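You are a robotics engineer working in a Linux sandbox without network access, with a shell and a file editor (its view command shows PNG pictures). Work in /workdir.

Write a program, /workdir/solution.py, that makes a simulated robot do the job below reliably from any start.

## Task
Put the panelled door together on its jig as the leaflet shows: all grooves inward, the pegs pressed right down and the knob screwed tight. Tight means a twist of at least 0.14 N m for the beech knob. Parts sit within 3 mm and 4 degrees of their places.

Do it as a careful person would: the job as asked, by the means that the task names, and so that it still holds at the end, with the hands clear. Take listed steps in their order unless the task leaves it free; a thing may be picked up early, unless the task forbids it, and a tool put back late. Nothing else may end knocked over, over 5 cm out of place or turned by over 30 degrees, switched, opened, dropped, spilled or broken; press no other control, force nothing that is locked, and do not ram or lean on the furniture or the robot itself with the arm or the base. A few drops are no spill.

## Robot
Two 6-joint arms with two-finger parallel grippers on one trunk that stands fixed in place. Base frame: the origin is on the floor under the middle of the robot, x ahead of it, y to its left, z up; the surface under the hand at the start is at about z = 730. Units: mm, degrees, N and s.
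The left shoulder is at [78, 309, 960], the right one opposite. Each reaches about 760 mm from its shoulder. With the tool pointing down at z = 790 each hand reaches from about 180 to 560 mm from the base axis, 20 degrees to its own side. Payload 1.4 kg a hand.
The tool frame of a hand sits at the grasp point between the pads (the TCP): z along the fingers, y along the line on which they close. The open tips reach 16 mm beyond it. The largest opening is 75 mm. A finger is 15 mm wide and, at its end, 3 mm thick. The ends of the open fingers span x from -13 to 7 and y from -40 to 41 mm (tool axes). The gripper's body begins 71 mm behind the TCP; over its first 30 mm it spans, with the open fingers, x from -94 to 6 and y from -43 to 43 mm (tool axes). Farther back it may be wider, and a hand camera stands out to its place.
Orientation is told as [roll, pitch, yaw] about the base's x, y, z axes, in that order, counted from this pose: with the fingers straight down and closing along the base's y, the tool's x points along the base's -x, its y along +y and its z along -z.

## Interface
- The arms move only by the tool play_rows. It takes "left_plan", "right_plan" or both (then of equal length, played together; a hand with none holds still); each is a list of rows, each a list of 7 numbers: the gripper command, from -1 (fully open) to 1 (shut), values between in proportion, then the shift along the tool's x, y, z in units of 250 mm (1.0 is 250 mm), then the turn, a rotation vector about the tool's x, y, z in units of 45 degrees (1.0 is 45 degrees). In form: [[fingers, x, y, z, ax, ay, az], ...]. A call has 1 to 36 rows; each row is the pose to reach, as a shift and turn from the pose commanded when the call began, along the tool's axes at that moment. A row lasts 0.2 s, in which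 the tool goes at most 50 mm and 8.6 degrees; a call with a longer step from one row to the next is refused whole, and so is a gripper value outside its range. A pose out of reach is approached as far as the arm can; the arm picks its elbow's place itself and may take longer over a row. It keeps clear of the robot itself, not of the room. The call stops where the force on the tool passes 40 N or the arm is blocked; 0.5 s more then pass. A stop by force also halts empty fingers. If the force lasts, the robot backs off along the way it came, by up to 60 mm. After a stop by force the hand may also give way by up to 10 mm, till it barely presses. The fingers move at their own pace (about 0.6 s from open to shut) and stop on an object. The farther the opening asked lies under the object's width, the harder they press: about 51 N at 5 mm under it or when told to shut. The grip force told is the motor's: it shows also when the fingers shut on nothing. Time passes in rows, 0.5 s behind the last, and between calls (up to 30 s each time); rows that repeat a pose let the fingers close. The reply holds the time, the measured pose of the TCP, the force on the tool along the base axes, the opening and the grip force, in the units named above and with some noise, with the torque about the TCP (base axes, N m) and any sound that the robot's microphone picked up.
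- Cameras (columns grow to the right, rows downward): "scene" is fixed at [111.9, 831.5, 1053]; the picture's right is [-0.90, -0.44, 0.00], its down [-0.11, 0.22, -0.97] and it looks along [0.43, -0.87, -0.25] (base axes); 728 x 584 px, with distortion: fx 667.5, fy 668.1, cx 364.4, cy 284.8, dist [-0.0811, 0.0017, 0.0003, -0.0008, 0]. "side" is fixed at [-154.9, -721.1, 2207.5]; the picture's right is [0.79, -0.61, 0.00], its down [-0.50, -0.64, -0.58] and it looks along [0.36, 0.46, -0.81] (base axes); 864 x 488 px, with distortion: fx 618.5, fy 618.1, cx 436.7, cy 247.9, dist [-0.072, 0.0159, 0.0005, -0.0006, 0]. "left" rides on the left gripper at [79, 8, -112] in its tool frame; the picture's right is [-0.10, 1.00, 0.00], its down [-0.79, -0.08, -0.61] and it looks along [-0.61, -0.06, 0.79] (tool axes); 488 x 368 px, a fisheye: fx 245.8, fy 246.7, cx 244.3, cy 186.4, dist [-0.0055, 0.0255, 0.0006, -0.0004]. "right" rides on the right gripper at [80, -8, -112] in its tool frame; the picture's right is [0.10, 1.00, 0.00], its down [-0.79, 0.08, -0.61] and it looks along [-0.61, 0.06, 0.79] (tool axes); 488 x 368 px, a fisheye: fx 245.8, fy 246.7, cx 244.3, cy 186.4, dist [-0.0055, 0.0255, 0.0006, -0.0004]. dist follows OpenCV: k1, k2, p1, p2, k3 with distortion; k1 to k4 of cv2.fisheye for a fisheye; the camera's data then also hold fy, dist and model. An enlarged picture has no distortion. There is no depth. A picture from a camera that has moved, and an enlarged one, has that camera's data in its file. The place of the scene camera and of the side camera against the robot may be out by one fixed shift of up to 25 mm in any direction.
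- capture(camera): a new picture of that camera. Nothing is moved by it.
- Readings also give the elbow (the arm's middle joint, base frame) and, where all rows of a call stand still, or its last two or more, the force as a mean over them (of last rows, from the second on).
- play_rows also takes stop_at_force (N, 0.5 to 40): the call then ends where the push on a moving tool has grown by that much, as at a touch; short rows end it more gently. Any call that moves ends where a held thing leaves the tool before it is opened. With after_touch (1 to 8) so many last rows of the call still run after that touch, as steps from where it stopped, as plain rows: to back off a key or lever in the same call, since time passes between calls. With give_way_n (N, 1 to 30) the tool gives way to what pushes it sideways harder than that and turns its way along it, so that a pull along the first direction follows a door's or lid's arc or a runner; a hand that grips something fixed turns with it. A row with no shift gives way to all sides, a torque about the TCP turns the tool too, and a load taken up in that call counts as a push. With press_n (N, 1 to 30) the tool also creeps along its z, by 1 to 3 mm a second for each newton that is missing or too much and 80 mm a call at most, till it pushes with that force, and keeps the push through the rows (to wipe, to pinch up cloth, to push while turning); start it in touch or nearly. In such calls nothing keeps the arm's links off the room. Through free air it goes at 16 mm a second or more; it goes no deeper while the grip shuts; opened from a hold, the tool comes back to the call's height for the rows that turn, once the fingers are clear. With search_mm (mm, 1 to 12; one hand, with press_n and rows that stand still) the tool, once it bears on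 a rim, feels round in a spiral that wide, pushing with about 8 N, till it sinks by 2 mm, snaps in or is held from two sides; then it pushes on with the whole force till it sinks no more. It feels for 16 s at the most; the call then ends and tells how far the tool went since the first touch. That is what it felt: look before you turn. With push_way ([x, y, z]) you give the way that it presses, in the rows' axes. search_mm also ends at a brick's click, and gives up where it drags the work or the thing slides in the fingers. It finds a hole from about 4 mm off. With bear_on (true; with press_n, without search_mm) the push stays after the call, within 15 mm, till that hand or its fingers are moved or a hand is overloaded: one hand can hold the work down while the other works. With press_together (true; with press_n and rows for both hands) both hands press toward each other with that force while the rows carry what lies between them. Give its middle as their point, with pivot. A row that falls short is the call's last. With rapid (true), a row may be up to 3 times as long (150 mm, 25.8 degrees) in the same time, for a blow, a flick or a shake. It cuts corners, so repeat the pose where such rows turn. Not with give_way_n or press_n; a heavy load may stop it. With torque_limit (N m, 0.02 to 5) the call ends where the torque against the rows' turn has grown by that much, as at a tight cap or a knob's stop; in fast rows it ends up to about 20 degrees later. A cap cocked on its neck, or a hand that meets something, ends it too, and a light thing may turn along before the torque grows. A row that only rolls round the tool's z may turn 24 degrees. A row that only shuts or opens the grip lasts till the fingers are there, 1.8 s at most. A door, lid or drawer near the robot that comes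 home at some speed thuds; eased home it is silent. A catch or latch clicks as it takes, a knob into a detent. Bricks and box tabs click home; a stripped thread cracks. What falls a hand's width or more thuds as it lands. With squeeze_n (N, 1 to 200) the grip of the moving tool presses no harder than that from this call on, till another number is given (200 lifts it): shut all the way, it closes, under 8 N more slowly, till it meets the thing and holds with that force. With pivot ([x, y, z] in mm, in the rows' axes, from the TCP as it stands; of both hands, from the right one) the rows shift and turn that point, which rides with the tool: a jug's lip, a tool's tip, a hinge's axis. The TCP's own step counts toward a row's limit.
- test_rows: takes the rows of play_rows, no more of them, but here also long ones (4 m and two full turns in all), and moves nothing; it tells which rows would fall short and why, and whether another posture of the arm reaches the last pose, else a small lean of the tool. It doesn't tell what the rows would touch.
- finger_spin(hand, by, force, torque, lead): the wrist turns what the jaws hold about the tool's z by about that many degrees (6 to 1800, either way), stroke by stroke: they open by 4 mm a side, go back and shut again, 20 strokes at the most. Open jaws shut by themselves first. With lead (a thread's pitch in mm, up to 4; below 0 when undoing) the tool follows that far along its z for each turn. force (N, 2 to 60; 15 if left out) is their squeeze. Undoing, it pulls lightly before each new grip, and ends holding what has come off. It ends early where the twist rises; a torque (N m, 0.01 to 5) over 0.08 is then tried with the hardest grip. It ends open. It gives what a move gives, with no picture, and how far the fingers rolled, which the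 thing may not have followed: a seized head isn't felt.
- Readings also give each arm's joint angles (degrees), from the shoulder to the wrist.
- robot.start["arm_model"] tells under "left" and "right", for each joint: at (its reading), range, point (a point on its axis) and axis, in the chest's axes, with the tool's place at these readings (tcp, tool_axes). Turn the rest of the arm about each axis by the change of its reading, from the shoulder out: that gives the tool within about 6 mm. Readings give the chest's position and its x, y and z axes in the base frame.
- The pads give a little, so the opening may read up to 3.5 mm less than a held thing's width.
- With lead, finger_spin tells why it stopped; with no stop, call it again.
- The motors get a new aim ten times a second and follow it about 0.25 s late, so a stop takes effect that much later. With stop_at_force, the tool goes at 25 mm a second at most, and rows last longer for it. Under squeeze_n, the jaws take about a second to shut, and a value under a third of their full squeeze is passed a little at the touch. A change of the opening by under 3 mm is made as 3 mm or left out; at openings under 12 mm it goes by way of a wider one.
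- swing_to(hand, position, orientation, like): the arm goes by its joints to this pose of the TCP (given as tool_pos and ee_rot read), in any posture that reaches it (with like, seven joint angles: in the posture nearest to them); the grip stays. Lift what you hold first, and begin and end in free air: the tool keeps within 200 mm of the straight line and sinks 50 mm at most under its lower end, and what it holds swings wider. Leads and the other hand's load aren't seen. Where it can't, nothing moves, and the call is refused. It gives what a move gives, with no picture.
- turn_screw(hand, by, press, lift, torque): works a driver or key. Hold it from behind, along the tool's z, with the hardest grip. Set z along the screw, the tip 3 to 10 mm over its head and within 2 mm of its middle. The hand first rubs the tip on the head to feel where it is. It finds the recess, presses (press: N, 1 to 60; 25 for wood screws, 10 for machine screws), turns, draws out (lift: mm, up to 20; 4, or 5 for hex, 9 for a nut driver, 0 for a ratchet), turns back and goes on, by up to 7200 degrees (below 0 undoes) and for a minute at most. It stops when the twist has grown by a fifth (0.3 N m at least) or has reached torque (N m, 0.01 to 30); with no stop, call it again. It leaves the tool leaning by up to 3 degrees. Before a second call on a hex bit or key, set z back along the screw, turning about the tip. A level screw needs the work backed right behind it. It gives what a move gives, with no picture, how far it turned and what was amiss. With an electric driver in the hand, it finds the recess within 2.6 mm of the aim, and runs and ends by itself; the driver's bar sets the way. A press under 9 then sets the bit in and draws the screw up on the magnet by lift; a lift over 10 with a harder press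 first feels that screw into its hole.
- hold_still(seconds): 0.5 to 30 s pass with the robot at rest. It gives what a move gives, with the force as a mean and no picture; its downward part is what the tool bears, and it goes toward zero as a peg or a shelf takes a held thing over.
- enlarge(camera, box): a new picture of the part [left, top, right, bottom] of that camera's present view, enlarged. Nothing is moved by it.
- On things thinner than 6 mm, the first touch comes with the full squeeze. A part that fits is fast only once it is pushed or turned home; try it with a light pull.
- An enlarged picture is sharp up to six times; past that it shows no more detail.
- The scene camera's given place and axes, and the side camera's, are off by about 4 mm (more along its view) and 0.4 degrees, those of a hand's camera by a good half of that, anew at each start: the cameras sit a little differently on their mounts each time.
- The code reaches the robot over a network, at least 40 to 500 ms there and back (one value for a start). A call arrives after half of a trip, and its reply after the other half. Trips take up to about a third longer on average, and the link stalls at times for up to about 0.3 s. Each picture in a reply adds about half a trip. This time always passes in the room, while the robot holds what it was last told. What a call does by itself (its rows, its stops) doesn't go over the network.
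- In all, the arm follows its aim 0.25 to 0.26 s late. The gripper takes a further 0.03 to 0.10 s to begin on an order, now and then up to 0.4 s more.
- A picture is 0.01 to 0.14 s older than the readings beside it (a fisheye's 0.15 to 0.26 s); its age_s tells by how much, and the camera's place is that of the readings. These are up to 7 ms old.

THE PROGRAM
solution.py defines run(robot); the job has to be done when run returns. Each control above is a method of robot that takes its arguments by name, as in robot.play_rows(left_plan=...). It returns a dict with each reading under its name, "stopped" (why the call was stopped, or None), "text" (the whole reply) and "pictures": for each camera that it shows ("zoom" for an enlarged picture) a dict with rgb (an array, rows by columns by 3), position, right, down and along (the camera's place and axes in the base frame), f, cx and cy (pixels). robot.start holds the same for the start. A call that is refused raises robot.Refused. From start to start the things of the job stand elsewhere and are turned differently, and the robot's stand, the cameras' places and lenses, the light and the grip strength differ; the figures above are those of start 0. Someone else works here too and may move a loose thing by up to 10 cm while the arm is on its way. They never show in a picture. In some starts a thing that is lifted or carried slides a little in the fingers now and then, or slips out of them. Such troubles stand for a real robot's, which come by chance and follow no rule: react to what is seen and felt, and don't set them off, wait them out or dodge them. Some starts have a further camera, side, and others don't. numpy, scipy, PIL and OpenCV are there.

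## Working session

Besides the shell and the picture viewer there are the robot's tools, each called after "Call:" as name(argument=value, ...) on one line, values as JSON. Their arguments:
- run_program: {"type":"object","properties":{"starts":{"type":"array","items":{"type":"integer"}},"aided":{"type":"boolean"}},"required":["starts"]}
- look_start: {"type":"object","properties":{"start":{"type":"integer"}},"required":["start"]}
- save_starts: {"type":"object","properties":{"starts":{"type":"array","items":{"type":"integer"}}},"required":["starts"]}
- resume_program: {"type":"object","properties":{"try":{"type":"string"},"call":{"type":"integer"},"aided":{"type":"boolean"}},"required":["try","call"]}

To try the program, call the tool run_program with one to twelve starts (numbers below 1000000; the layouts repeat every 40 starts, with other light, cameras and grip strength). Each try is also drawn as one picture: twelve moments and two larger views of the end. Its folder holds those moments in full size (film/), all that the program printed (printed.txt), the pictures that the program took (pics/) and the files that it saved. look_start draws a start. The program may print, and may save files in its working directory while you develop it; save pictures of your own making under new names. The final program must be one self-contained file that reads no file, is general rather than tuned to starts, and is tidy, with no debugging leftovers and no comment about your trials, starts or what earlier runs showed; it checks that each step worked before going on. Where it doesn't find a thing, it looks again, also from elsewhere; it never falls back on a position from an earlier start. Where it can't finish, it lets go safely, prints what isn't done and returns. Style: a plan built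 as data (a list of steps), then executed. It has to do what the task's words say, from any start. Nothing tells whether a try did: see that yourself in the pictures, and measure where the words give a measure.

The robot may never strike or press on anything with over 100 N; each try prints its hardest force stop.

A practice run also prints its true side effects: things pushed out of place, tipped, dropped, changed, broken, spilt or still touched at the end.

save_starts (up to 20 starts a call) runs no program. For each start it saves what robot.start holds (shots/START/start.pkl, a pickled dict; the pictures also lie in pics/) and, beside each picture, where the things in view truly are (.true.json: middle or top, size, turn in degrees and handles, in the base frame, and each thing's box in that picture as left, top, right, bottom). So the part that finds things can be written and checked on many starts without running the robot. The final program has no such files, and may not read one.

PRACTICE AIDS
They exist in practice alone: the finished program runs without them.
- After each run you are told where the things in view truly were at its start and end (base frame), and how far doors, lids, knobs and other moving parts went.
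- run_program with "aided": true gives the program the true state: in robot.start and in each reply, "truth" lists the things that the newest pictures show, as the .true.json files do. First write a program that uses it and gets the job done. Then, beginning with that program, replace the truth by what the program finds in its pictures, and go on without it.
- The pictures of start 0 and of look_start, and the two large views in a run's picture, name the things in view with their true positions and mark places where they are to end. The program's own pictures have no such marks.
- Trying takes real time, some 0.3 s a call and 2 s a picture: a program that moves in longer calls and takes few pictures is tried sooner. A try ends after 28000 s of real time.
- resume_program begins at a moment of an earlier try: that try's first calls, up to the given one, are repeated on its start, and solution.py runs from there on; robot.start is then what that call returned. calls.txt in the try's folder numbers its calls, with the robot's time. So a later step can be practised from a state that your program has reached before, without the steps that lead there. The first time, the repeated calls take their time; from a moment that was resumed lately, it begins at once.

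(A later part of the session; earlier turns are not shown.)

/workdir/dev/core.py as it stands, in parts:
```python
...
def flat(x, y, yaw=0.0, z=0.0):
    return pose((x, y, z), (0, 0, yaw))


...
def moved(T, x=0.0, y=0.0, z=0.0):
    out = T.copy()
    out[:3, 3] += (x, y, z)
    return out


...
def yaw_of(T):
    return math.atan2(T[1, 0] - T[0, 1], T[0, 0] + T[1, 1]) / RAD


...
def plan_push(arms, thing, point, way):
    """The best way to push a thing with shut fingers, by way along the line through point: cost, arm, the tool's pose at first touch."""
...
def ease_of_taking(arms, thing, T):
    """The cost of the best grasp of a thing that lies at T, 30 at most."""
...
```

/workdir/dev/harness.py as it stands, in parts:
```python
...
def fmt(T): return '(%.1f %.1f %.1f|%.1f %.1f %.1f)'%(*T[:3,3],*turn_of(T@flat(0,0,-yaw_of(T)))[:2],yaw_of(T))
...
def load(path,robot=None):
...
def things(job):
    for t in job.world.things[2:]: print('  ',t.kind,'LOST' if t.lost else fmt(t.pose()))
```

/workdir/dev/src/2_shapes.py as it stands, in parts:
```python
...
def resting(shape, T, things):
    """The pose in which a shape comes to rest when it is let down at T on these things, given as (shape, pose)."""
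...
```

```bash
cd /workdir; cat dev/src/7_job.py | tail -n +341; cat dev/src/8_plan.py
```

```text
            self.stir(0.4)
            self.check_load(grasp)
            if load.pose()[2, 3] > 5 + tilt_of(start) / 4:
                break
            if load.pose()[0, 3] > end[0, 3] - (1.0 if beyond > 5 else 4.0):
                return True
            stalls = 0 if load.pose()[0, 3] > was + 3 else stalls + 1
            trim = np.clip(trim + 0.6 * (start[1, 3] - load.pose()[1, 3]), -3, 3)
        return False

    def withdraw(self, grasp, start):
        """Slide the load back out of the door and let it lie there."""
        arm = grasp.arm
        for pull in (0.5, 1.5, 3):
            T = arm.holding(moved(start, -3))
            arm.play(arm.trembling([arm.aim(U, (-pull, 0, -1.5)) for U in blend(arm.pose(), T, 4 + rows_between(arm.pose(), T, 3, 2))]))
            self.stir(1.5)
            self.check_load(grasp)
            if grasp.thing.pose()[0, 3] < start[0, 3] + 1:
                break
        self.release(grasp, 12)

    def nudge(self, thing, short, aside, spot=(0, 0)):
        """Push a part of the door at a spot, if there it is so far short of home or so far aside. Tells whether it did."""
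        x, y = offset(thing, spot)
        point = thing.goal[:2, 3] + spot + (x, y)
        return (x < -short and self.push(thing, point, np.array([-x, 0.0]))
                or abs(y) > aside and self.push(thing, point, np.array([0.0, -y])))

    def line_up_rails(self, tolerance):
        """Push the rails home and their free tenons into line, where other parts have moved them."""
        rails = [thing for thing in self.world.things if "rail" in thing.kind and thing.fixed]
        for _ in range(7):
            rails.sort(key=lambda rail: -abs(offset(rail, TENON_SPOT)[1]))
            if not any(self.nudge(rail, 3, tolerance, TENON_SPOT) for rail in rails):
                break
        return rails

    def choose(self, kind, goal, stations):
        """The part that is meant for this goal: of those not yet used, the easiest to bring there."""
        alike = [t for t in self.world.things if t.kind.endswith(kind)]
        free = [t for t in alike if t.goal is not None and np.abs(t.goal - goal)[:2, 3].max() < 20] or [t for t in alike if t.goal is None]
        thing = min(free, key=lambda t: plan_grasp(self.arms, t, stations)[0]) if len(free) > 1 else free[0]
        thing.goal = goal
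        return thing

    def way_in(self, thing, entry, let_go, rails):
        """Where a part is set down and where it is let go: in line with the rails that it meets, and clear of their ends."""
        x, y = thing.goal[:2, 3]
        met = np.array([offset(rail, TENON_SPOT) for rail in rails if abs(rail.goal[1, 3] - y) < thing.shape.length / 2 + 25] or [(0, 0)])
        aside = np.clip((met[:, 1].min() + met[:, 1].max()) / 2, -3, 3)
        start, end = moved(thing.goal, entry - x + min(0, met[:, 0].min() + 1), aside), moved(thing.goal, let_go - x, aside)
        if "panel" in thing.kind:
            grasps, things = Grasp.options(self.arms, thing), self.arms[0].obstacles(thing)
            picks = [min(grasp.pick_cost(thing.T, things)[0], 12) for grasp in grasps]
            start = cheapest([(lean / 2 + min(pick + g.work_cost([T, end], things)[0] for pick, g in zip(picks, grasps)), T)
                              for lean in (0, 4, 8, 12) for T in [tipped(start, lean)]])[1]
        return [start, end]

    def slide_in(self, kind, goal, entry, let_go, tolerance=2.5):
        """Slide a part in along x from entry, once the rails are in line within the tolerance.

        It is let go at let_go, and pushed on with the fingertips if that is short of the goal.
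        """
        goal = flat(*goal)
        thing = self.choose(kind, goal, [moved(goal, x - goal[0, 3]) for x in (entry, let_go)])
        if not thing.fixed:
            if thing.hand is not None:
                self.lay_aside(thing.hand.grasp)
            self.clear_way()
            rails = [] if "rail" in kind else self.line_up_rails(tolerance)
            grasp, (start, end) = self.take(thing, self.way_in(thing, entry, let_go, rails))
            if not self.bring(grasp, start):
                raise Trouble(f"the {kind} does not come down at its place")
            held_home = let_go == goal[0, 3]
            try:
                if not self.feed(grasp, start, end, 8 if held_home else 1):
                    raise Trouble(f"the {kind} sticks")
            except Trouble:
                if thing.hand is None:
                    thing.fixed = not thing.lost and thing.T[0, 3] > entry + 12
                else:
                    self.withdraw(grasp, start)
                raise
            self.release(grasp, 20 if held_home else 9)
            thing.fixed = True
        for _ in range(4):
            self.nudge(thing, 1.3, math.inf)
        if offset(thing)[0] < -3:
            raise Trouble(f"the {kind} does not go home")

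    # -- pegs and knob

    def part(self, kind):
        return next(thing for thing in self.world.things if thing.kind.endswith(kind))

    def set_in(self, thing, stile, spot, mouth, depth):
        """Take a peg or the knob and tap it down on its seat, a spot on a stile, till it drops in by about that depth.

        A touch beside the seat tells its height in the fingers, and each landing corrects the next aim.
        Gives the grasp, and the tool's pose as a function of the load's height.
        """
        def seat(z, yaw=0.0):
            return flat(*apply(stile.T, (*spot, 0))[:2], yaw, z)

        trim, top = np.zeros(3), stile.shape.holes[0][2]

        def tool(z):
            return arm.holding(seat(z, yaw_of(over)))

        def tap(aside, high, low):
            arm.tap(*(moved(tool(z), *(aside + trim)) for z in (high, low)))
            miss = seat(0)[:2, 3] + aside[:2] - thing.pose()[:2, 3]
            trim[:2] = (trim[:2] + 0.6 * miss).clip(-4, 4)
            return thing.pose()[2, 3]

        self.set_right(thing)
        for k, pattern in enumerate(TAPS):
            grasp, (over, _) = self.take(thing, [seat(mouth + 14), seat(mouth - depth)])
            arm, level = grasp.arm, mouth
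            beside = np.array([0, -np.sign(spot[0]) * (12 + 0.6 * grasp.width), 0])
            arm.travel(moved(tool(mouth + 14), *beside))
            self.stir(0.5)
            self.check_load(grasp)
            tap(beside, top + 12, top - 8)
            self.world.blur(thing.index, (0.3, 0, 1.5, 0, 0, 0))
            self.world.rests_at(thing, top - 0.5)
            self.check_load(grasp, seat(top)[:3, 3] + beside / 2)
            if k and thing.kind == "peg":
                self.check_swivel(grasp)
            arm.slide(moved(arm.pose(), z=mouth + 10 - top))
            for aside in pattern if arm.clearance(tool(mouth - depth), grasp.width, arm.obstacles()) > 0 else ():
                height = tap(aside, mouth + 12, mouth - depth)
                if height < min(level - 1.8, mouth - 2.8):
                    return grasp, tool
                level = height
        raise Trouble(f"the {thing.kind} does not find its seat")

    def press_peg(self, stile, hole):
        stile = self.part(stile)
        spot = stile.shape.holes[hole][:2]
        seat = flat(*apply(stile.T, (*spot, 0))[:2])
        peg = self.choose("peg", seat, [moved(seat, z=z) for z in (34, 14)])
        if not peg.fixed:
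            self.sink_peg(peg, stile, spot)
        for _ in range(3):
            if "snap" not in self.world.heard:
                self.press_top(peg)
        if "snap" not in self.world.heard or peg.T[2, 3] > PEG_HOME + 6:
            raise Trouble("the peg is not right down")

    def sink_peg(self, peg, stile, spot):
        """Work a peg down through the stile and the tenon, and press it as hard as the grip holds."""
        grasp, tool = self.set_in(peg, stile, spot, 20, 7)
        arm = grasp.arm
        closing = stile.kind == "knob stile"    # a push toward the fence keeps that stile's joints closed
        self.world.heard = ""
        for push, radius in ((4, 0), (10, 3), (16, 6), (24, 6)):
            heights = np.linspace(peg.pose()[2, 3] - 2, PEG_HOME - 1 - push / 4, 12)
            path = ring(radius, 0, 12, closing * push) * np.minimum(np.arange(1, 13) / 3, 1)[:, None]
            arm.follow([arm.aim(moved(tool(z), *p)) for z, p in zip(heights, path)])
            if not PEG_HOME + 6 < peg.pose()[2, 3] < 16:
                break
        if peg.pose()[2, 3] > PEG_HOME + 6:
            raise Trouble("the peg does not go down")
        arm.press(tool(peg.pose()[2, 3]), (5, 9, 13), closing)
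        arm.set_gap(grasp.gap, squeeze_n=200)
        arm.load = None
        self.world.put(peg, flat(*apply(stile.T, (*spot, 0))[:2], 0, PEG_HOME), (0.2, 0.2, 3, 0, 0, 0))
        peg.fixed = True
        arm.slide(moved(arm.pose(), z=grasp.rise + 3), 4)
        self.stir(0.7)
        fit = arm.look(apply(peg.T, (0, 0, 30)))[peg]
        if fit.count > 10 and fit.share < 0.15 and "snap" not in self.world.heard:
            peg.fixed, peg.lost, peg.trail = False, True, [peg.T]
            raise Trouble("the peg is not in its hole")

    def press_top(self, peg):
        """Press on the top of a peg with shut fingertips."""
        _, arm, T = plan_press(self.arms, peg)
        self.use(arm).set_gap(0, squeeze_n=200)
        was, trim = peg.T, np.zeros(3)
        if np.linalg.norm(arm.pose()[:3, 3] - T[:3, 3]) > 35 or np.linalg.norm(turn_of(inv(arm.pose()) @ T)) > 12:
            arm.travel(moved(T, z=16))
            arm.look(apply(peg.T, (0, 0, 30)))
            T = moved(T, *(peg.T - was)[:2, 3])
        for _ in range(5):
            arm.tap(moved(T, *trim[:2], 10), moved(T, *trim[:2], -6))
            miss = T[:3, 3] - arm.pose()[:3, 3]
            if np.linalg.norm(miss[:2]) < 1.5 and miss[2] < 4:
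                break
            trim += 0.6 * miss
        arm.press(arm.pose(), PRESSES)
        arm.slide(moved(T, z=14), 4)
        arm.look(apply(peg.T, (0, 0, 30)))

    def set_knob(self):
        stile, knob = self.part("knob stile"), self.part("knob")
        grasp, tool = self.set_in(knob, stile, (STUD, 0), 32, 9)
        arm = grasp.arm
        arm.play(arm.shaken(arm.aim(tool(25), (0, 0, -3))))
        if knob.pose()[2, 3] > 28:
            raise Trouble("the knob does not go on its stud")
        arm.play(arm.shaken(arm.aim(tool(26)), 4, 1.2))
        arm.set_gap(grasp.gap)
        arm.load, knob.fixed = None, True
        self.world.put(knob, flat(*apply(stile.T, (STUD, 0, 0))[:2], 0, 24), (0.2, 0.2, 0, 0, 0, 0))
        arm.slide(moved(arm.pose(), z=grasp.rise), 4)

    def on_knob(self, grasp, yaw):
        """The tool's pose around the knob on its stud."""
        return grasp.tool(flat(*apply(self.part("knob stile").T, (STUD, 0, 0))[:2], yaw, grasp.thing.T[2, 3]))

    def grip_knob(self, grasp, yaw, force, tolerance):
        """Look, come round the knob with open fingers, and shut them."""
        arm = grasp.arm
        self.stir(0.7)
        arm.look()
        T = self.on_knob(grasp, yaw)
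        if np.abs(arm.pose() - T)[:3, 3].max() > tolerance:
            arm.settle(T, tolerance, lead=arm.line(arm.pose(), moved(T, z=1), 6))
        arm.set_gap(0, squeeze_n=force)
        if abs(arm.gap - grasp.width + 1) > 3:
            raise Trouble("the knob is not on its stud")

    def turn_knob(self, grasp, yaws, lean=0, **options):
        """Turn the gripped knob through these yaws, leaning it so many N toward the fence and keeping its stile square."""
        x, y = np.clip(-0.6 * offset(self.part("knob stile")), -1.5, 1.5)
        grasp.arm.follow([grasp.arm.aim(self.on_knob(grasp, yaw), (x + lean, y, -1.5)) for yaw in yaws], **options)

    def screw_knob(self):
        """Spin the knob down in strokes with a light grip till it seats; then tighten it by small steps with a firmer one."""
        knob = self.part("knob")
        _, grasp, first, sweep, firm_from = plan_spin(self.arms, knob)
        arm, squeeze, yaw = self.use(grasp.arm), SPIN_GRIP, first
        arm.set_gap(grasp.gap)
        arm.travel(moved(self.on_knob(grasp, first), z=grasp.rise))
        for _ in range(4500 // sweep):
            firm = squeeze > SPIN_GRIP
            yaws = np.linspace(firm_from, firm_from - FIRM_STROKE, 13) if firm else np.linspace(first, first - sweep, 2 + sweep // 8)
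            if yaw != yaws[0]:
                arm.follow([arm.aim(self.on_knob(grasp, y)) for y in np.linspace(yaw, yaws[0], 2 + int(abs(yaw - yaws[0])) // 8)[1:]])
            self.grip_knob(grasp, yaws[0], squeeze, 2 if firm else 3.5)
            with contextlib.suppress(Stopped):
                if firm:
                    for y in itertools.takewhile(lambda _: arm.twist() < TIGHT, yaws[1:]):
                        self.turn_knob(grasp, [y], 2)
                else:
                    self.turn_knob(grasp, yaws[1:], torque_limit=SEATED)
            stopped, twist = arm.reply["stopped"], arm.twist()
            yaw = yaws[-1] + wrap(yaw_of(arm.pose() @ inv(grasp.hold)) - yaws[-1])
            if firm:
                arm.play([arm.q - SETTLING_BIAS])
            arm.set_gap(grasp.gap)
            if firm and twist >= TIGHT:
                print(f"The knob is tight: the wrist reads {twist:.2f} N m.")
                arm.slide(moved(arm.pose(), z=grasp.rise), 4)
                return
            knob.T = moved(knob.T, z=-min((yaws[0] - yaw) / 360, knob.T[2, 3] - 20))
            squeeze = min(max(squeeze + 7, 30), 51) if stopped or twist > SEATED else SPIN_GRIP
        raise Trouble("the knob does not get tight")

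    def square_door(self):
        """The twist may have racked the frame within the play of its pegs: push it shut and square."""
        stile = self.part("knob stile")
        for _ in range(6):
            self.stir(1.5)
            for x in (100, -100):
                self.inspect(apply(stile.goal, (x, 0, 15)), 220)
            end = min(((0, y) for y in (-110, 110)), key=lambda spot: offset(stile, spot)[0])
            if not (self.nudge(stile, 1.3, math.inf, end) or self.nudge(stile, math.inf, 1.2)):
                break
        if misplaced(stile):
            raise Trouble("the door is not square")

    # -- beginning, mishaps and end

    def survey(self):
        """Look afresh at both ends of the door. Gives its parts."""
        parts = [thing for thing in self.world.things if thing.fixed and thing.goal is not None and not thing.shape.round]
        shut = offset(self.part("knob stile"))[0] if self.part("knob stile").fixed else -math.inf
        for thing in parts:
            self.world.found_at(thing, moved(thing.goal, max(offset(thing)[0], shut)))
        for y in (90, -90):
            self.inspect((-12, y, 15), 240)
        return parts

    def check_door(self):
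        astray = [thing.kind for thing in self.survey() if misplaced(thing)]
        if astray:
            raise Trouble("not at their places: " + ", ".join(astray))

    def attempt(self, name, step, arguments):
        """Do a step, beginning it again where it goes wrong."""
        for tried in range(TRIES):
            try:
                if tried:
                    self.free_hands()
                if tried and not any(arm.load for arm in self.arms) and self.part("middle rail").fixed:
                    self.survey()
                return step(self, **arguments)
            except (Trouble, self.robot.Refused) as trouble:
                if tried == TRIES - 1:
                    raise
                print(f"{name}: {trouble}. Trying again.")

    def free_hands(self):
        """Open and raise each hand that is down among the parts without a load."""
        for arm in self.arms:
            if arm.load is None and arm.pose()[2, 3] < 60:
                arm.resume()
                if arm.gap > 3:
                    arm.set_gap(arm.gap + 10)
                arm.slide(moved(arm.pose(), z=70 - arm.pose()[2, 3]), 4)

    def finish(self):
        """Lay down what is still held, and take the hands away."""
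        for arm in self.arms:
            try:
                if arm.load is not None:
                    self.lay_aside(arm.grasp)
                self.free_hands()
                arm.park()
            except (Trouble, self.robot.Refused) as trouble:
                print(f"The {arm.name} hand is not clear: {trouble}.")


# ------------------------------------------------------------------ the plan

# Each step: what it does, the method, and the method's arguments. Goals are (x, y, yaw) on the board.
PLAN = [
    ("finding the jig", Job.find_jig, {}),
    ("finding the parts", Job.search, {}),
    ("right end rail", Job.slide_in, dict(kind="end rail", goal=(-11.5, -140, 0), entry=-43, let_go=-11.5)),
    ("middle rail", Job.slide_in, dict(kind="middle rail", goal=(-11.5, 26, 0), entry=-43, let_go=-11.5)),
    ("left end rail", Job.slide_in, dict(kind="end rail", goal=(-11.5, 140, 180), entry=-43, let_go=-11.5)),
    ("first short panel", Job.slide_in, dict(kind="short panel", goal=(27, 82, 90), entry=-106, let_go=9)),
    ("first long panel", Job.slide_in, dict(kind="long panel", goal=(27, -56, 90), entry=-106, let_go=9)),
    ("long muntin", Job.slide_in, dict(kind="long muntin", goal=(-11.5, -56, 90), entry=-93, let_go=-30)),
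    ("short muntin", Job.slide_in, dict(kind="short muntin", goal=(-11.5, 82, 90), entry=-93, let_go=-30)),
    ("second short panel", Job.slide_in, dict(kind="short panel", goal=(-50, 82, 90), entry=-106, let_go=-68)),
    ("second long panel", Job.slide_in, dict(kind="long panel", goal=(-50, -56, 90), entry=-106, let_go=-68)),
    ("knob stile", Job.slide_in, dict(kind="knob stile", goal=(-92.5, 0, 90), entry=-124, let_go=-92.5, tolerance=1.0)),
    ("left peg of the knob stile", Job.press_peg, dict(stile="knob stile", hole=1)),
    ("left peg of the hinge stile", Job.press_peg, dict(stile="hinge stile", hole=1)),
    ("right peg of the knob stile", Job.press_peg, dict(stile="knob stile", hole=0)),
    ("right peg of the hinge stile", Job.press_peg, dict(stile="hinge stile", hole=0)),
    ("knob on its stud", Job.set_knob, {}),
    ("knob screwed tight", Job.screw_knob, {}),
    ("squaring the door", Job.square_door, {}),
    ("check of the door", Job.check_door, {}),
]


def run(robot):
    job, todo = Job(robot), list(PLAN)
    try:
        while todo:
            job.attempt(*todo[0])
            todo.pop(0)
        print("The door is put together.")
    except (Trouble, robot.Refused) as trouble:
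        print(f"Stopped: {trouble}. Not done: {'; '.join(name for name, _, _ in todo)}.")
    job.finish()
```

```bash
cd /workdir; cat dev/src/5_arm.py; cat dev/src/2_shapes.py
```

```text
# ------------------------------------------------------------------ moving an arm

# The joints stick by about this many degrees. A fading shake of that size lets them settle on their aim.
STICTION = np.array([0.3, 0.72, -0.6, 0.6, 0.66, 0.52])
SETTLING_BIAS = np.array([-0.05, 0.02, 0.15, -0.05, -0.06, -0.08])
STIFFNESS = np.array([80, 80, 80, 11, 11, 11]) * 1000 * RAD    # N mm per degree
PARKED = (270, 420, 1000)


class Trouble(Exception):
    """A step did not go as planned."""


class Stopped(Trouble):
    """The robot ended a move early."""


def hand_points(gap):
    """Points on the fingers, the gripper's body and the camera, in the tool frame, with a radius each."""
    points = []
    for sign in (-1, 1):
        sections = finger_corners(gap, sign)
        for a, b in zip(sections, sections[1:]):
            for corners in np.linspace(a, b, 2, endpoint=False):
                count = 2 + int((corners[2, 0] - corners[0, 0]) / 14)
                points += [np.linspace(corners[k], corners[k + 2], count) for k in (0, 1)]
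    fingers = np.concatenate(points)
    body = np.array(list(itertools.product((-94, -60, -26, 8), (-45, 0, 45), (-60, -100))))
    balls = np.array([(79, 0, -118, 28), (45, 0, -118, 12), (-44, 0, -130, 32), (-44, 0, -180, 38), (-44, 0, -240, 45)])
    return np.r_[fingers, body, balls[:, :3]], np.r_[np.zeros(len(fingers)), np.full(len(body), 3), balls[:, 3]]


def rows_between(A, B, mm, degrees):
    return max(1, math.ceil(max(np.linalg.norm(A[:3, 3] - B[:3, 3]) / mm, np.linalg.norm(turn_of(inv(A) @ B)) / degrees)))


class Arm(ArmModel):
    """One arm: its moves, its looks and what it may bump into."""

    def __init__(self, robot, world, name):
        start = robot.start
        tool = from_reading(start[name + "_tool_pos"], start[name + "_ee_rot"])
        super().__init__(world, 1 if name == "left" else -1, tool, View(start["pictures"][name]).given)
        self.robot, self.name = robot, name
        self.command, self.grip, self.load, self.reply, self.views = None, -1.0, None, start, []
        self.idle, self.grasp, self.other = False, None, None
        self.lag = {"home": 1.8, "aside": -1.0}    # by how much a pushed part stays behind the fingertips' readings

    # -- what is possible

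    def reach(self, T, margin=2.0):
        """Joint readings for T if the arm can comfortably get there, else None."""
        q = self.joints_for(T)
        if q is not None and q[2] > 31 and (q > JOINT_LIMITS[:, 0] + margin).all() and (q < JOINT_LIMITS[:, 1] - margin).all():
            return q
        return None

    def stretch(self, T):
        """A cost for how near the arm comes to its limits at T; inf beyond them."""
        q = self.reach(T)
        if q is None:
            return math.inf
        margin = np.minimum(q - JOINT_LIMITS[:, 0], JOINT_LIMITS[:, 1] - q).min()
        return (max(0, 75 - q[2]) / 20) ** 2 + max(0, 10 - margin) / 4 + (q[4] / 90 - 1) ** 2 + (q[5] / 150) ** 2 + 0.5 * self.idle

    def room(self, points, radii, things):
        """The least distance of these balls from the pedestal, the leaflet and the things, given as (shape, pose)."""
        x, y, z = points.T
        leaflet = np.maximum(0.89 * (196 + 0.51 * z - x), np.maximum(np.abs(y) - 400, z - 260))
        least = min((leaflet - radii).min(), (distances(SHAPES["pedestal"], self.world.base.T, points) - radii).min() - 4)
        low = z - radii < 60
        for shape, T in things:
            if low.any() and np.linalg.norm(points[low] - T[:3, 3], axis=1).min() < shape.length + shape.width:
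                least = min(least, (distances(shape, T, points[low]) - radii[low]).min())
        return least

    def allowance(self, q, gap):
        """How far the hand is, by its readings, from where the robot holds it off its own pedestal and shoulder."""
        T = forward(self.side, q)
        if T[0, 3] > 330:
            return math.inf
        points, radii = hand_points(gap)
        camera = np.linalg.norm(apply(T, (79, 0, -118))[:2] - self.shoulder[:2, 3])
        return min(camera - 88, (distances(SHAPES["pedestal"], np.eye(4), apply(T, points)) - radii).min() - 3)

    def clearance(self, T, gap, things):
        (points, radii), q = hand_points(gap), self.joints_for(T)
        points = apply(T, points)
        return -math.inf if q is None or (points[:, 2] - 0.65 * radii).min() < 0.5 else min(self.room(points, radii, things), self.allowance(q, gap))

    def hidden(self, T, point):
        """Whether, with the tool at T, the pedestal stands between the camera and this point's surroundings."""
        eye = apply(T, self.mount.T[:3, 3])
        return cast([self.world.base], eye, unit(point + ring(25, 0, 4) - eye))[2].max() >= 0

    def obstacles(self, *but):
        return self.world.solids(self.world.board, *but)

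    def carried_points(self):
        points, radii = hand_points(self.gap)
        if self.load is not None:
            points = np.r_[points, apply(self.load.T, self.load.shape.edges[::2])]
        return points, np.pad(radii, (0, len(points) - len(radii)))

    # -- the robot's calls

    def note(self, reply):
        self.reply, self.gap = reply, reply[self.name + "_finger_gap"]
        self.world.heard += str(reply.get("heard", ""))
        self.set_reading(from_reading(reply[self.name + "_tool_pos"], reply[self.name + "_ee_rot"]))

    def play(self, joints, **options):
        """Run through these joint positions, a row each."""
        weight = np.array([0, 0, 0 if self.load is None else self.load.shape.weight])
        aims = [forward(self.side, q + self.give(q, weight)) for q in joints]
        while aims:
            if self.command is None:
                self.resume()
            poses = [self.command]
            while aims and len(poses) + rows_between(poses[-1], aims[0], 45, 8) <= 37:
                poses += blend(poses[-1], aims[0], rows_between(poses[-1], aims.pop(0), 45, 8))
            self.command = poses[-1]
            self.send([(D[:3, 3], turn_of(D)) for D in inv(poses[0]) @ poses[1:]], **options)

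    def send(self, steps, **options):
        """Play rows. Where they are stopped or fall short, the arms' aims are no longer known."""
        rows = [[self.grip, *(np.divide(shift, 250).tolist()), *(np.divide(turn, 45).tolist())] for shift, turn in steps]
        since = self.load and self.load.pose()
        self.note(self.robot.play_rows(**{self.name + "_plan": rows}, **options))
        stopped = self.reply["stopped"]
        if stopped or "out of reach" in self.reply["text"]:
            self.command = self.other.command = None
        if stopped and self.load is not None:
            self.note(self.robot.play_rows(**{self.name + "_plan": [[self.grip] + [0.0] * 6] * 5}))
        if self.load is not None and self.gap < self.grasp.width - 5:
            thing, self.load = self.load, None
            self.world.let_fall(thing, since)
            raise Trouble(f"the {thing.kind} slipped out of the fingers")
        if stopped:
            raise Stopped(f"the {self.name} arm was {stopped}")

    def resume(self):
        """Make the arm's aim known again, by aiming at where it stands."""
        self.command = forward(self.side, self.q)
        place, angles = to_reading(self.command)
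        with contextlib.suppress(self.robot.Refused):
            self.note(self.robot.swing_to(hand=self.name, position=place, orientation=angles, like=self.reply[self.name + "_joint angles"]))

    def twist(self):
        """The torque about the vertical that the hand feels, in N m."""
        return self.reply[self.name + "_moment"][2]

    def set_gap(self, gap, **options):
        self.grip = float(np.clip(1 - gap / 37.5, -1, 1))
        self.send([(np.zeros(3), np.zeros(3))] * 2, **options)

    # -- moves in the board's frame

    def line(self, A, B, mm):
        return [self.nearest(T) for T in blend(A, B, rows_between(A, B, mm, mm / 2.5))]

    def inward(self, T):
        return unit((self.world.base.T @ self.shoulder)[:2, 3] - T[:2, 3])

    def nearest(self, T):
        """Joint readings for T, drawn in a little if the arm would be stretched straight there."""
        for back in range(12):
            q = self.joints_for(moved(T, *(back * self.inward(T))))
            if q is not None and q[2] > 19:
                return q
        raise Trouble(f"the {self.name} arm can't reach that far")

    def give(self, q, force):
        """How far beyond q the joints must aim for the fingertips to push with this force."""
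        T, points, axes = chain(self.side, q)
        return (np.cross(apply(T, (0, 0, 10)) - points, force @ self.stand()[:3, :3]) * axes).sum(1) / STIFFNESS

    def aim(self, T, force=(0, 0, 0)):
        q = self.nearest(T)
        return q + self.give(q, np.asarray(force, float))

    def holding(self, T):
        """The tool's pose that puts the load at T."""
        return T @ inv(self.load.T)

    def shaken(self, q, rows=10, size=2.4):
        return [q - SETTLING_BIAS + STICTION * a * (-1) ** k for k, a in enumerate(np.linspace(size, 0.7, rows))] + [q - SETTLING_BIAS]

    def trembling(self, joints, size=1.2):
        return [q - SETTLING_BIAS + STICTION * size * (-1) ** k for k, q in enumerate(joints)] + [joints[-1] - SETTLING_BIAS]

    def follow(self, joints, **options):
        """Run along these joint positions, each joint's aim leading it by what its friction takes."""
        steps = np.diff([self.q, *joints], axis=0)
        aims = [q - SETTLING_BIAS + 0.7 * np.abs(STICTION) * np.tanh(step / 0.1) for q, step in zip(joints, steps)]
        self.play(aims + [aims[-1], joints[-1] - SETTLING_BIAS], **options)

    def slide(self, T, mm=6.0):
        """Go straight to T, so many mm a row."""
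        self.follow(self.line(self.pose(), T, mm))

    def tap(self, high, low):
        """Go up to high, and come down to low with every joint moving one way only, so that it lands alike each time."""
        q0, q1, band = self.nearest(high), self.nearest(low), np.abs(STICTION)
        way = np.where(q1 - q0 > band / 2, 1, -1)
        run_up = q0 - way * band * 2.2 * (np.abs(q1 - q0) < 2.5 * band)
        self.play([run_up] * 3 + [q0 + (q1 - q0) * s + 0.8 * way * band - SETTLING_BIAS for s in (0, 0.25, 0.5, 0.7, 0.87, 1)])

    def press(self, T, forces, aside=0.0):
        """Press down at T, ever harder till something snaps, and ease off again."""
        force = 0
        for force in itertools.takewhile(lambda _: "snap" not in self.world.heard, forces):
            self.play(self.trembling([self.aim(T, (aside, 0, -force))] * 5))
            if self.pose()[2, 3] < T[2, 3] - 6 - force / 5:
                break
        self.play(self.trembling([self.aim(T, (0, 0, -force * share)) for share in (0.6, 0.3, 0, 0)]))

    def settle(self, T, tolerance=1.0, tries=3, lead=()):
        """Come to rest at T. Gives the error that is left, in mm."""
        q, trim = self.nearest(T), np.zeros(6)
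        for _ in range(tries):
            self.play([*lead, *self.shaken(q + trim)])
            error = np.linalg.norm(self.pose()[:3, 3] - T[:3, 3])
            if error < tolerance:
                break
            trim, lead = (trim + 0.7 * (q - self.q)).clip(-1, 1), ()
        return error

    def raised(self, T, height, points):
        """T lifted till the lowest of these points is that high, and shifted if it must be: into reach, or clear of the pedestal."""
        up = moved(T, z=height - apply(T, points)[:, 2].min())
        if up[2, 3] <= T[2, 3] and self.joints_for(T) is not None:
            return T
        way = self.inward(T) if self.reach(up, 0) is None else self.world.base.T[:2, 0]
        for shift in range(0, 80, 4):
            U = moved(up, *(shift * way))
            if self.reach(U, 0) is not None:
                spare = [self.allowance(q, self.gap) for q in self.line(T, U, 12)]
                if (spare > np.minimum(8, spare[0] + 2 * np.arange(len(spare)) - 4)).all():
                    return U
        return None

    def route(self, T):
        """Joint positions that lead to T: straight up, across by the joints as low as is clear, straight down."""
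        here, (points, radii), things = self.pose(), self.carried_points(), self.obstacles()
        best = None
        for height in (16, 34, 50, 75, 110, 150):
            start, end = self.raised(here, height, points), self.raised(T, height, points)
            if start is None or end is None:
                continue
            q0, q1 = self.joints_for(start), self.joints_for(end)
            count = max(rows_between(start, end, 22, 6), math.ceil(np.abs(q1 - q0).max() / 7))
            across = [q0 + (q1 - q0) * (0.5 - 0.5 * math.cos(s)) for s in np.linspace(0, math.pi, math.ceil(1.25 * count) + 1)]
            placed = [apply(self.pose_at(q), points) for q in across]
            least = [min(self.room(p, radii, things), (p[:, 2] - 0.65 * radii).min(), self.allowance(q, self.gap) + 8) for p, q in zip(placed, across)]
            spare = min(np.subtract(least, np.minimum(11, np.linspace(least[0], least[-1], len(least)) + 3 * (height > 40))))
            spare = min(spare, min(least) - (11 if height < 40 else 0))
            if best is None or spare > best[0]:
                best = spare, self.line(here, start, 10) + across[1:] + self.line(end, T, 8)
            if spare > -3.5 * (height > 40):
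                return best[1]
        if best is None or best[0] < -8:
            raise Trouble(f"the {self.name} arm finds no clear way")
        return best[1]

    def travel(self, T):
        self.follow(self.route(T))

    def park(self):
        T = self.world.base.T @ moved(TOOL_DOWN, PARKED[0], PARKED[1] * self.side, PARKED[2])
        if np.linalg.norm(self.pose()[:3, 3] - T[:3, 3]) > 50:
            self.travel(T)

    # -- looking

    def shoot(self, details=()):
        """A picture of the hand's camera, and enlarged ones around these points."""
        wide = View(self.robot.capture(camera=self.name)["pictures"][self.name])
        views = [wide]
        for point in details:
            px = wide.project(apply(inv(self.camera()), [point]))[0]
            corner = (px - 100).clip(0, wide.size - 200).round().astype(int).tolist()
            reply = self.robot.enlarge(camera=self.name, box=corner + [c + 200 for c in corner])
            views.append(View(reply["pictures"]["zoom"]))
        return views

    def look(self, *details):
        self.views = self.shoot(details)
        return self.world.take_in(self, self.views)

    def viewpoint(self, point, distance, yaws, best_pitch=5):
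        """The best tool pose from which the camera sees this point clear of the fingers, with its cost."""
        options = []
        for (rank, yaw), pitch, lean in itertools.product(enumerate(yaws), (10, 0, -12, -25), (0, -15, 15)):
            T = flat(0, 0, yaw) @ pose(turn=(0, pitch, 0)) @ pose(turn=(lean, 0, 0)) @ TOOL_DOWN
            T[:3, 3] = point - apply(T, self.mount.T[:3, 3] + distance * unit(np.array([-0.25, 0, 1])))
            q = self.reach(T, 6)
            if q is not None and q[2] > 40 and self.clearance(T, 75, self.obstacles()) > 15:
                options.append((rank + abs(pitch - best_pitch) / 8 + abs(lean) / 6 + abs(q[0] - 15) / 25 + 20 * self.hidden(T, point), T))
        return min(options, key=lambda option: option[0], default=(math.inf, None))


# ------------------------------------------------------------------ the parts and the gripper

DARK, SIDE, TOP, UNSURE = 0, 1, 2, -9    # how light a face looks


def ring(radius, z, count=16, x=0.0, y=0.0):
    a = np.arange(count) * 2 * math.pi / count
    return np.c_[x + radius * np.cos(a), y + radius * np.sin(a), np.full(count, float(z))]


class Shape:
    """A union of boxes (x0, x1, y0, y1, z0, z1, tone of the sides, tone of the top), long along x.

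    Holes are (x, y, z, radius). It looks the same again after a turn by period. A fallen shape tells as righted
    the pose in which to let it go, so that it drops the right way up.
    """
    round, fallen, tone = False, False, TOP

    def __init__(self, boxes, holes=(), period=180, step=4.0):
        table = np.array(boxes, float)
        self.boxes, self.tones = table[:, :6].reshape(-1, 3, 2), table[:, 6:].astype(int)
        self.bounds = np.stack([self.boxes[:, :, 0].min(0), self.boxes[:, :, 1].max(0)], 1)
        self.length, self.width, self.height = self.bounds[:, 1] - self.bounds[:, 0]
        self.holes, self.period = holes, period
        self.weight = 6e-6 * np.diff(self.boxes).prod(1).sum()
        self.edges, self.edge_ways = self.sample_edges(step)

    def contains(self, points):
        p = points[:, None, :]
        return ((p > self.boxes[:, :, 0]) & (p < self.boxes[:, :, 1])).all(2).any(1)

    def sample_edges(self, step):
        """Points on the outer edges of the union, with the direction of each edge."""
        points, ways = [], []
        for box, axis in itertools.product(self.boxes, range(3)):
            a, b = (axis + 1) % 3, (axis + 2) % 3
            count = max(1, int((box[axis, 1] - box[axis, 0]) / step))
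            for i, j in itertools.product((0, 1), repeat=2):
                p = np.zeros((count, 3))
                p[:, axis] = np.linspace(*box[axis], 2 * count + 1)[1::2]
                p[:, a], p[:, b] = box[a, i], box[b, j]
                around = [0.1 * (s * np.eye(3)[a] + t * np.eye(3)[b]) for s in (-1, 1) for t in (-1, 1)]
                p = p[sum(self.contains(p + d).astype(int) for d in around) == 1]
                points.append(p)
                ways.append(np.tile(np.eye(3)[axis], (len(p), 1)))
        return np.concatenate(points), np.concatenate(ways)


class Turned(Shape):
    """A turned part with this profile of (radius, z) and maybe a waist: standing, or fallen along x."""
    round = True

    def __init__(self, profile, tone, waist=-1, fallen=False):
        radius, length = np.max(profile, 0)
        if fallen:
            super().__init__([block(length / 2, radius, 0, 2 * radius, UNSURE, UNSURE)])
        else:
            super().__init__([block(radius, radius, 0, length, UNSURE, UNSURE)], period=15)
        skin = np.concatenate([ring(r, z, 48) for r, z in profile])
        axis = pose((-length / 2, 0, radius), (0, 90, 0)) if fallen else np.eye(4)
        self.skin, self.head, self.tone, self.fallen = apply(axis, skin), skin[:, 2] > waist, tone, fallen
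        self.righted = pose(turn=(0, 3, 0)) @ inv(axis)


class Rolled(Shape):
    """A rail or a muntin that has rolled onto its side, with a groove on top."""
    fallen = True

    def __init__(self, shape):
        shoulder, height = shape.boxes[0, 0, 1], shape.width
        core = [block(shoulder, 3.5, 6.5, height - 6.5, UNSURE, SIDE), block(shape.length / 2, 2.3, 7, height - 7, UNSURE, UNSURE)]
        super().__init__(core + [block(shoulder, (3.5 * side, 9.8 * side), 0, height) for side in (-1, 1)], step=2)
        self.righted = pose((0, height / 2, 0), (math.atan2(19.6, height) / RAD + 12, 0, 0)) @ flat(0, 9.8)


def block(x, y, z0, z1, side=SIDE, top=TOP):
    """A box; a single number for x or y is a half width."""
    x, y = ((-v, v) if np.isscalar(v) else sorted(v) for v in (x, y))
    return (*x, *y, z0, z1, side, top)


def grooved(length, width, core, top=19.7):
    return [block(length, width, 0, 6.4, top=UNSURE), block(length, core, 6.4, 13.5, UNSURE), block(length, width, 13.5, top)]


def stile(groove_side):
    boxes = grooved(160, 19, (12 * groove_side, -19 * groove_side), 20)
    boxes += [block((150.5 * end, 160 * end), 19, 6.4, 13.5) for end in (-1, 1)]
    if groove_side < 0:
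        boxes.append(block((STUD - 3, STUD + 3), 3, 20, 32, UNSURE, UNSURE))
    return Shape(boxes, [(x, 3 * groove_side, 20, 5.2) for x in (-PEG_Y, PEG_Y)], period=360)


def muntin(length):
    return Shape(grooved(length, 14.85, 8.3, 19.5) + [block(length + 5, 8.3, 7.8, 12.35)], step=3)


def panel(length):
    return Shape([block(length - 6.2, 21.6, 0, 7.8, UNSURE), block(length, 27.73, 7.8, 12.4),
                  block(length - 12, 16, 12.4, 18, TOP)])


def distances(shape, T, points):
    """Signed distance of each point to a shape at pose T."""
    p = apply(inv(T), points)[:, None]
    beyond = np.maximum(shape.boxes[:, :, 0] - p, p - shape.boxes[:, :, 1])
    return (np.linalg.norm(np.maximum(beyond, 0), axis=2) + np.minimum(beyond.max(2), 0)).min(1)


def resting(shape, T, things):
    """The pose in which a shape comes to rest when it is let down at T on these things, given as (shape, pose)."""
    T = flat(T[0, 3], T[1, 3], yaw_of(T))
    sole = np.array([(x, y, box[2, 0]) for box in shape.boxes for x, y in itertools.product(
        *(np.linspace(low + 2, high - 2, 2 + int((high - low) / 7)) for low, high in box[:2]))])
    ground = np.full(len(sole), -20.0)
    for other, U in things:
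        p = apply(inv(U) @ T, sole)[:, :2]
        over = ((p[:, None] > other.boxes[:, :2, 0]) & (p[:, None] < other.boxes[:, :2, 1])).all(2)
        ground = np.maximum(ground, np.where(over, other.boxes[:, 2, 1], -np.inf).max(1) + U[2, 3] + p @ U[2, :2])
    plane = np.c_[np.ones(len(sole)), sole[:, :2]]
    roll = 0 if shape.fallen else 0.7
    z, along, across = linprog((1, 0, 0), -plane, sole[:, 2] - ground, bounds=[(None, None), (-0.7, 0.7), (-roll, roll)]).x
    return T @ pose((0, 0, z), np.degrees(np.arctan((across, -along, 0))))


STUD, PEG_Y, PEG_HOME, TENON_END, TENON_SPOT = 26.0, 138.0, 3.0, 89.7, (-79.0, 0.0)
PEG = [(3.85, 0), (5, 1.6), (5, 32.4), (3.85, 34)]
KNOB = [(10, 0), (10, 2.5), (9, 11.5), (13, 13.7), (15, 17), (15, 24), (13, 27.6), (8, 29.6), (1, 30)]
PEG_RACK = [(-128, -205 - 38 * i) for i in range(4)]
SHAPES = {
    "board": Shape([block(173, 400, -20, 0, TOP, DARK)], step=10),
    "jig": Shape([block((89, 100), 174, 0, 11.8), block((55, 89), (160.7, 174), 0, 11.8),
                  block((55, 89), (-160.7, -174), 0, 11.8), block((-142, -114), (-333.3, -191), 0, 14.4)]),
    "pedestal": Shape([block((-70, 163), 432, 790, 853, UNSURE, UNSURE)], step=500),
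    "pedestal's cover": Shape([block((-70, 166), 435, 790, 855, UNSURE, UNSURE)], step=500),    # what it may hide from a camera
    "hinge stile": stile(1),
    "knob stile": stile(-1),
    "end rail": Shape(grooved(61.85, 19.95, (-19.95, 13)) + [block(TENON_END, (-9.6, 13.6), 7.8, 12.35)],
                      [(x, 2, 12.35, 5.9) for x in (-78.1, 78.1)], period=360),
    "middle rail": Shape(grooved(61.85, 17.9, 11) + [block(TENON_END, 11.6, 7.8, 12.35)]),
    "long muntin": muntin(63.7),
    "short muntin": muntin(37.7),
    "long panel": panel(68.63),
    "short panel": panel(42.66),
    "peg": Turned(PEG, DARK),
    "knob": Turned(KNOB, TOP, 7),
    "fallen peg": Turned(PEG, DARK, fallen=True),
}
SHAPES.update({"fallen " + kind: Rolled(shape) for kind, shape in SHAPES.items() if kind.endswith(("rail", "muntin"))})

# Cross-sections of a finger from its tip back: tool z, the span in tool x, the thickness.
FINGER = np.array([[16, -2, 7, 2.5], [8, -10, 7, 4.5], [0, -18, 7, 6], [-19, -35, 7, 10.5],
                   [-35, -55, 7, 17], [-45, -90, 8, 25], [-52, -94, 8, 28], [-60, -94, 8, 28]])
TIP = 16.0
# The two outlines of an open finger that meet at its tip, as the hand's camera sees them.
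FINGER_OUTLINES = [((-7, 37.3, 10), (-24, 37.9, -7)), ((7, 40, 13), (7, 43.1, -4))]


def finger_corners(gap, sign):
    """The four corners of each cross-section of one finger, in the tool frame."""
    return np.array([[(x, sign * (gap / 2 + y), z) for x in (back, front) for y in (0, thick)]
                     for z, back, front, thick in FINGER])
```

```bash
cd /workdir; cat > /tmp/c1.py <<'E'
import sys;sys.path.insert(0,'/workdir/dev')
from harness import *
job=load('/workdir/runs/065_start366/snap_157.pkl')
things(job)
t=[t for t in job.world.things if t.kind=='short panel' and not t.fixed][0]
print(fmt(t.T))
arms=job.arms
solids=arms[0].world.solids(t)
for heading,length in itertools.product(range(0,360,45),(22,45,70)):
    way=length*flat(0,0,yaw_of(t.T)+heading)[:2,0]
    path=[resting(t.shape,moved(t.T,*(s*way)),solids) for s in (0.3,0.6,1,1.15)]
    ok=all(-1<T[2,3]<t.T[2,3]+2.5 for T in path)
    print(heading,length,way.round(),ok,[round(T[2,3],1) for T in path],round(ease_of_taking(arms,t,path[2]),1),round(plan_push(arms,t,t.T[:2,3],way)[0],1))
E
OMP_NUM_THREADS=1 python3 /tmp/c1.py
```

```text
   hinge stile (69.6 -0.3 0.0|0.0 0.0 90.0)
   knob stile (147.0 -0.3 0.0|0.0 0.0 90.0)
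   middle rail (-11.5 26.4 0.0|0.0 0.0 -0.2)
   end rail (-11.5 -139.7 0.0|0.0 0.0 -0.4)
   end rail (-11.5 140.0 0.0|0.0 0.0 180.0)
   long muntin (-76.3 290.4 0.0|0.0 0.0 90.0)
   short muntin (-138.1 270.1 0.0|0.0 0.0 90.1)
   long panel (127.9 -285.8 -0.0|0.0 0.0 90.0)
   long panel (41.1 -285.6 -0.0|0.0 0.0 90.0)
   short panel (-82.9 -224.1 0.0|0.0 0.0 90.7)
   short panel (-48.0 -349.4 0.0|0.0 0.0 90.0)
   knob (-128.4 -372.2 0.0|0.0 0.0 0.9)
   peg (-128.1 -204.7 2.0|0.0 0.0 -0.0)
   peg (-128.0 -242.9 2.0|0.0 0.0 0.0)
   peg (-128.2 -281.0 2.0|0.0 0.0 -0.0)
   peg (-127.8 -319.2 2.0|0.0 0.0 -0.0)
(-82.9 -224.1 0.0|0.0 0.0 90.7)
0 22 [-0. 22.] False [np.float64(0.0), np.float64(0.0), np.float64(0.0), np.float64(5.5)] 30 0.8
0 45 [-1. 45.] False [np.float64(0.0), np.float64(5.5), np.float64(11.7), np.float64(12.4)] 10.5 0.8
0 70 [-1. 70.] False [np.float64(0.0), np.float64(10.8), np.float64(15.3), np.float64(16.0)] 11.7 0.8
45 22 [-16.  15.] False [np.float64(0.0), np.float64(2.9), np.float64(12.2), np.float64(12.2)] 30 0.5
45 45 [-32.  31.] False [np.float64(2.9), np.float64(12.2), np.float64(26.6), np.float64(27.3)] 1.1 0.5
45 70 [-50.  49.] False [np.float64(12.2), np.float64(23.5), np.float64(19.8), np.float64(18.0)] 30 0.9
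90 22 [-22.  -0.] False [np.float64(2.9), np.float64(7.2), np.float64(22.3), np.float64(22.3)] 0.3 0.7
90 45 [-45.  -1.] False [np.float64(7.2), np.float64(26.2), np.float64(36.0), np.float64(34.0)] 30 0.7
90 70 [-70.  -1.] False [np.float64(22.3), np.float64(34.0), np.float64(12.2), np.float64(1.6)] 30 inf
135 22 [-15. -16.] False [np.float64(0.0), np.float64(2.9), np.float64(12.2), np.float64(12.2)] 30 0.7
135 45 [-31. -32.] False [np.float64(2.9), np.float64(12.2), np.float64(26.2), np.float64(30.1)] 0.3 0.7
135 70 [-49. -50.] False [np.float64(12.2), np.float64(26.2), np.float64(34.0), np.float64(30.1)] 30 0.9
180 22 [  0. -22.] True [np.float64(0.0), np.float64(0.0), np.float64(0.0), np.float64(0.0)] 30 1.4
180 45 [  1. -45.] False [np.float64(0.0), np.float64(0.0), np.float64(2.1), np.float64(6.2)] 30 1.4
180 70 [  1. -70.] False [np.float64(0.0), np.float64(0.0), np.float64(9.0), np.float64(9.0)] 30 1.4
225 22 [ 16. -15.] True [np.float64(0.0), np.float64(0.0), np.float64(0.0), np.float64(0.0)] 1.2 30.7
225 45 [ 32. -31.] True [np.float64(0.0), np.float64(0.0), np.float64(0.0), np.float64(0.0)] 0.2 3.8
225 70 [ 50. -49.] False [np.float64(0.0), np.float64(0.0), np.float64(6.2), np.float64(6.8)] 0.8 3.8
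270 22 [22.  0.] True [np.float64(0.0), np.float64(0.0), np.float64(0.0), np.float64(0.0)] 0.2 inf
270 45 [45.  1.] True [np.float64(0.0), np.float64(0.0), np.float64(0.0), np.float64(0.0)] 0.2 inf
270 70 [70.  1.] False [np.float64(0.0), np.float64(0.0), np.float64(0.0), np.float64(6.2)] 1.7 inf
315 22 [15. 16.] True [np.float64(0.0), np.float64(0.0), np.float64(0.0), np.float64(0.0)] 1.3 inf
315 45 [31. 32.] False [np.float64(0.0), np.float64(0.0), np.float64(9.8), np.float64(10.8)] 0.2 inf
315 70 [49. 50.] False [np.float64(0.0), np.float64(9.8), np.float64(13.5), np.float64(15.5)] 0.3 inf
```

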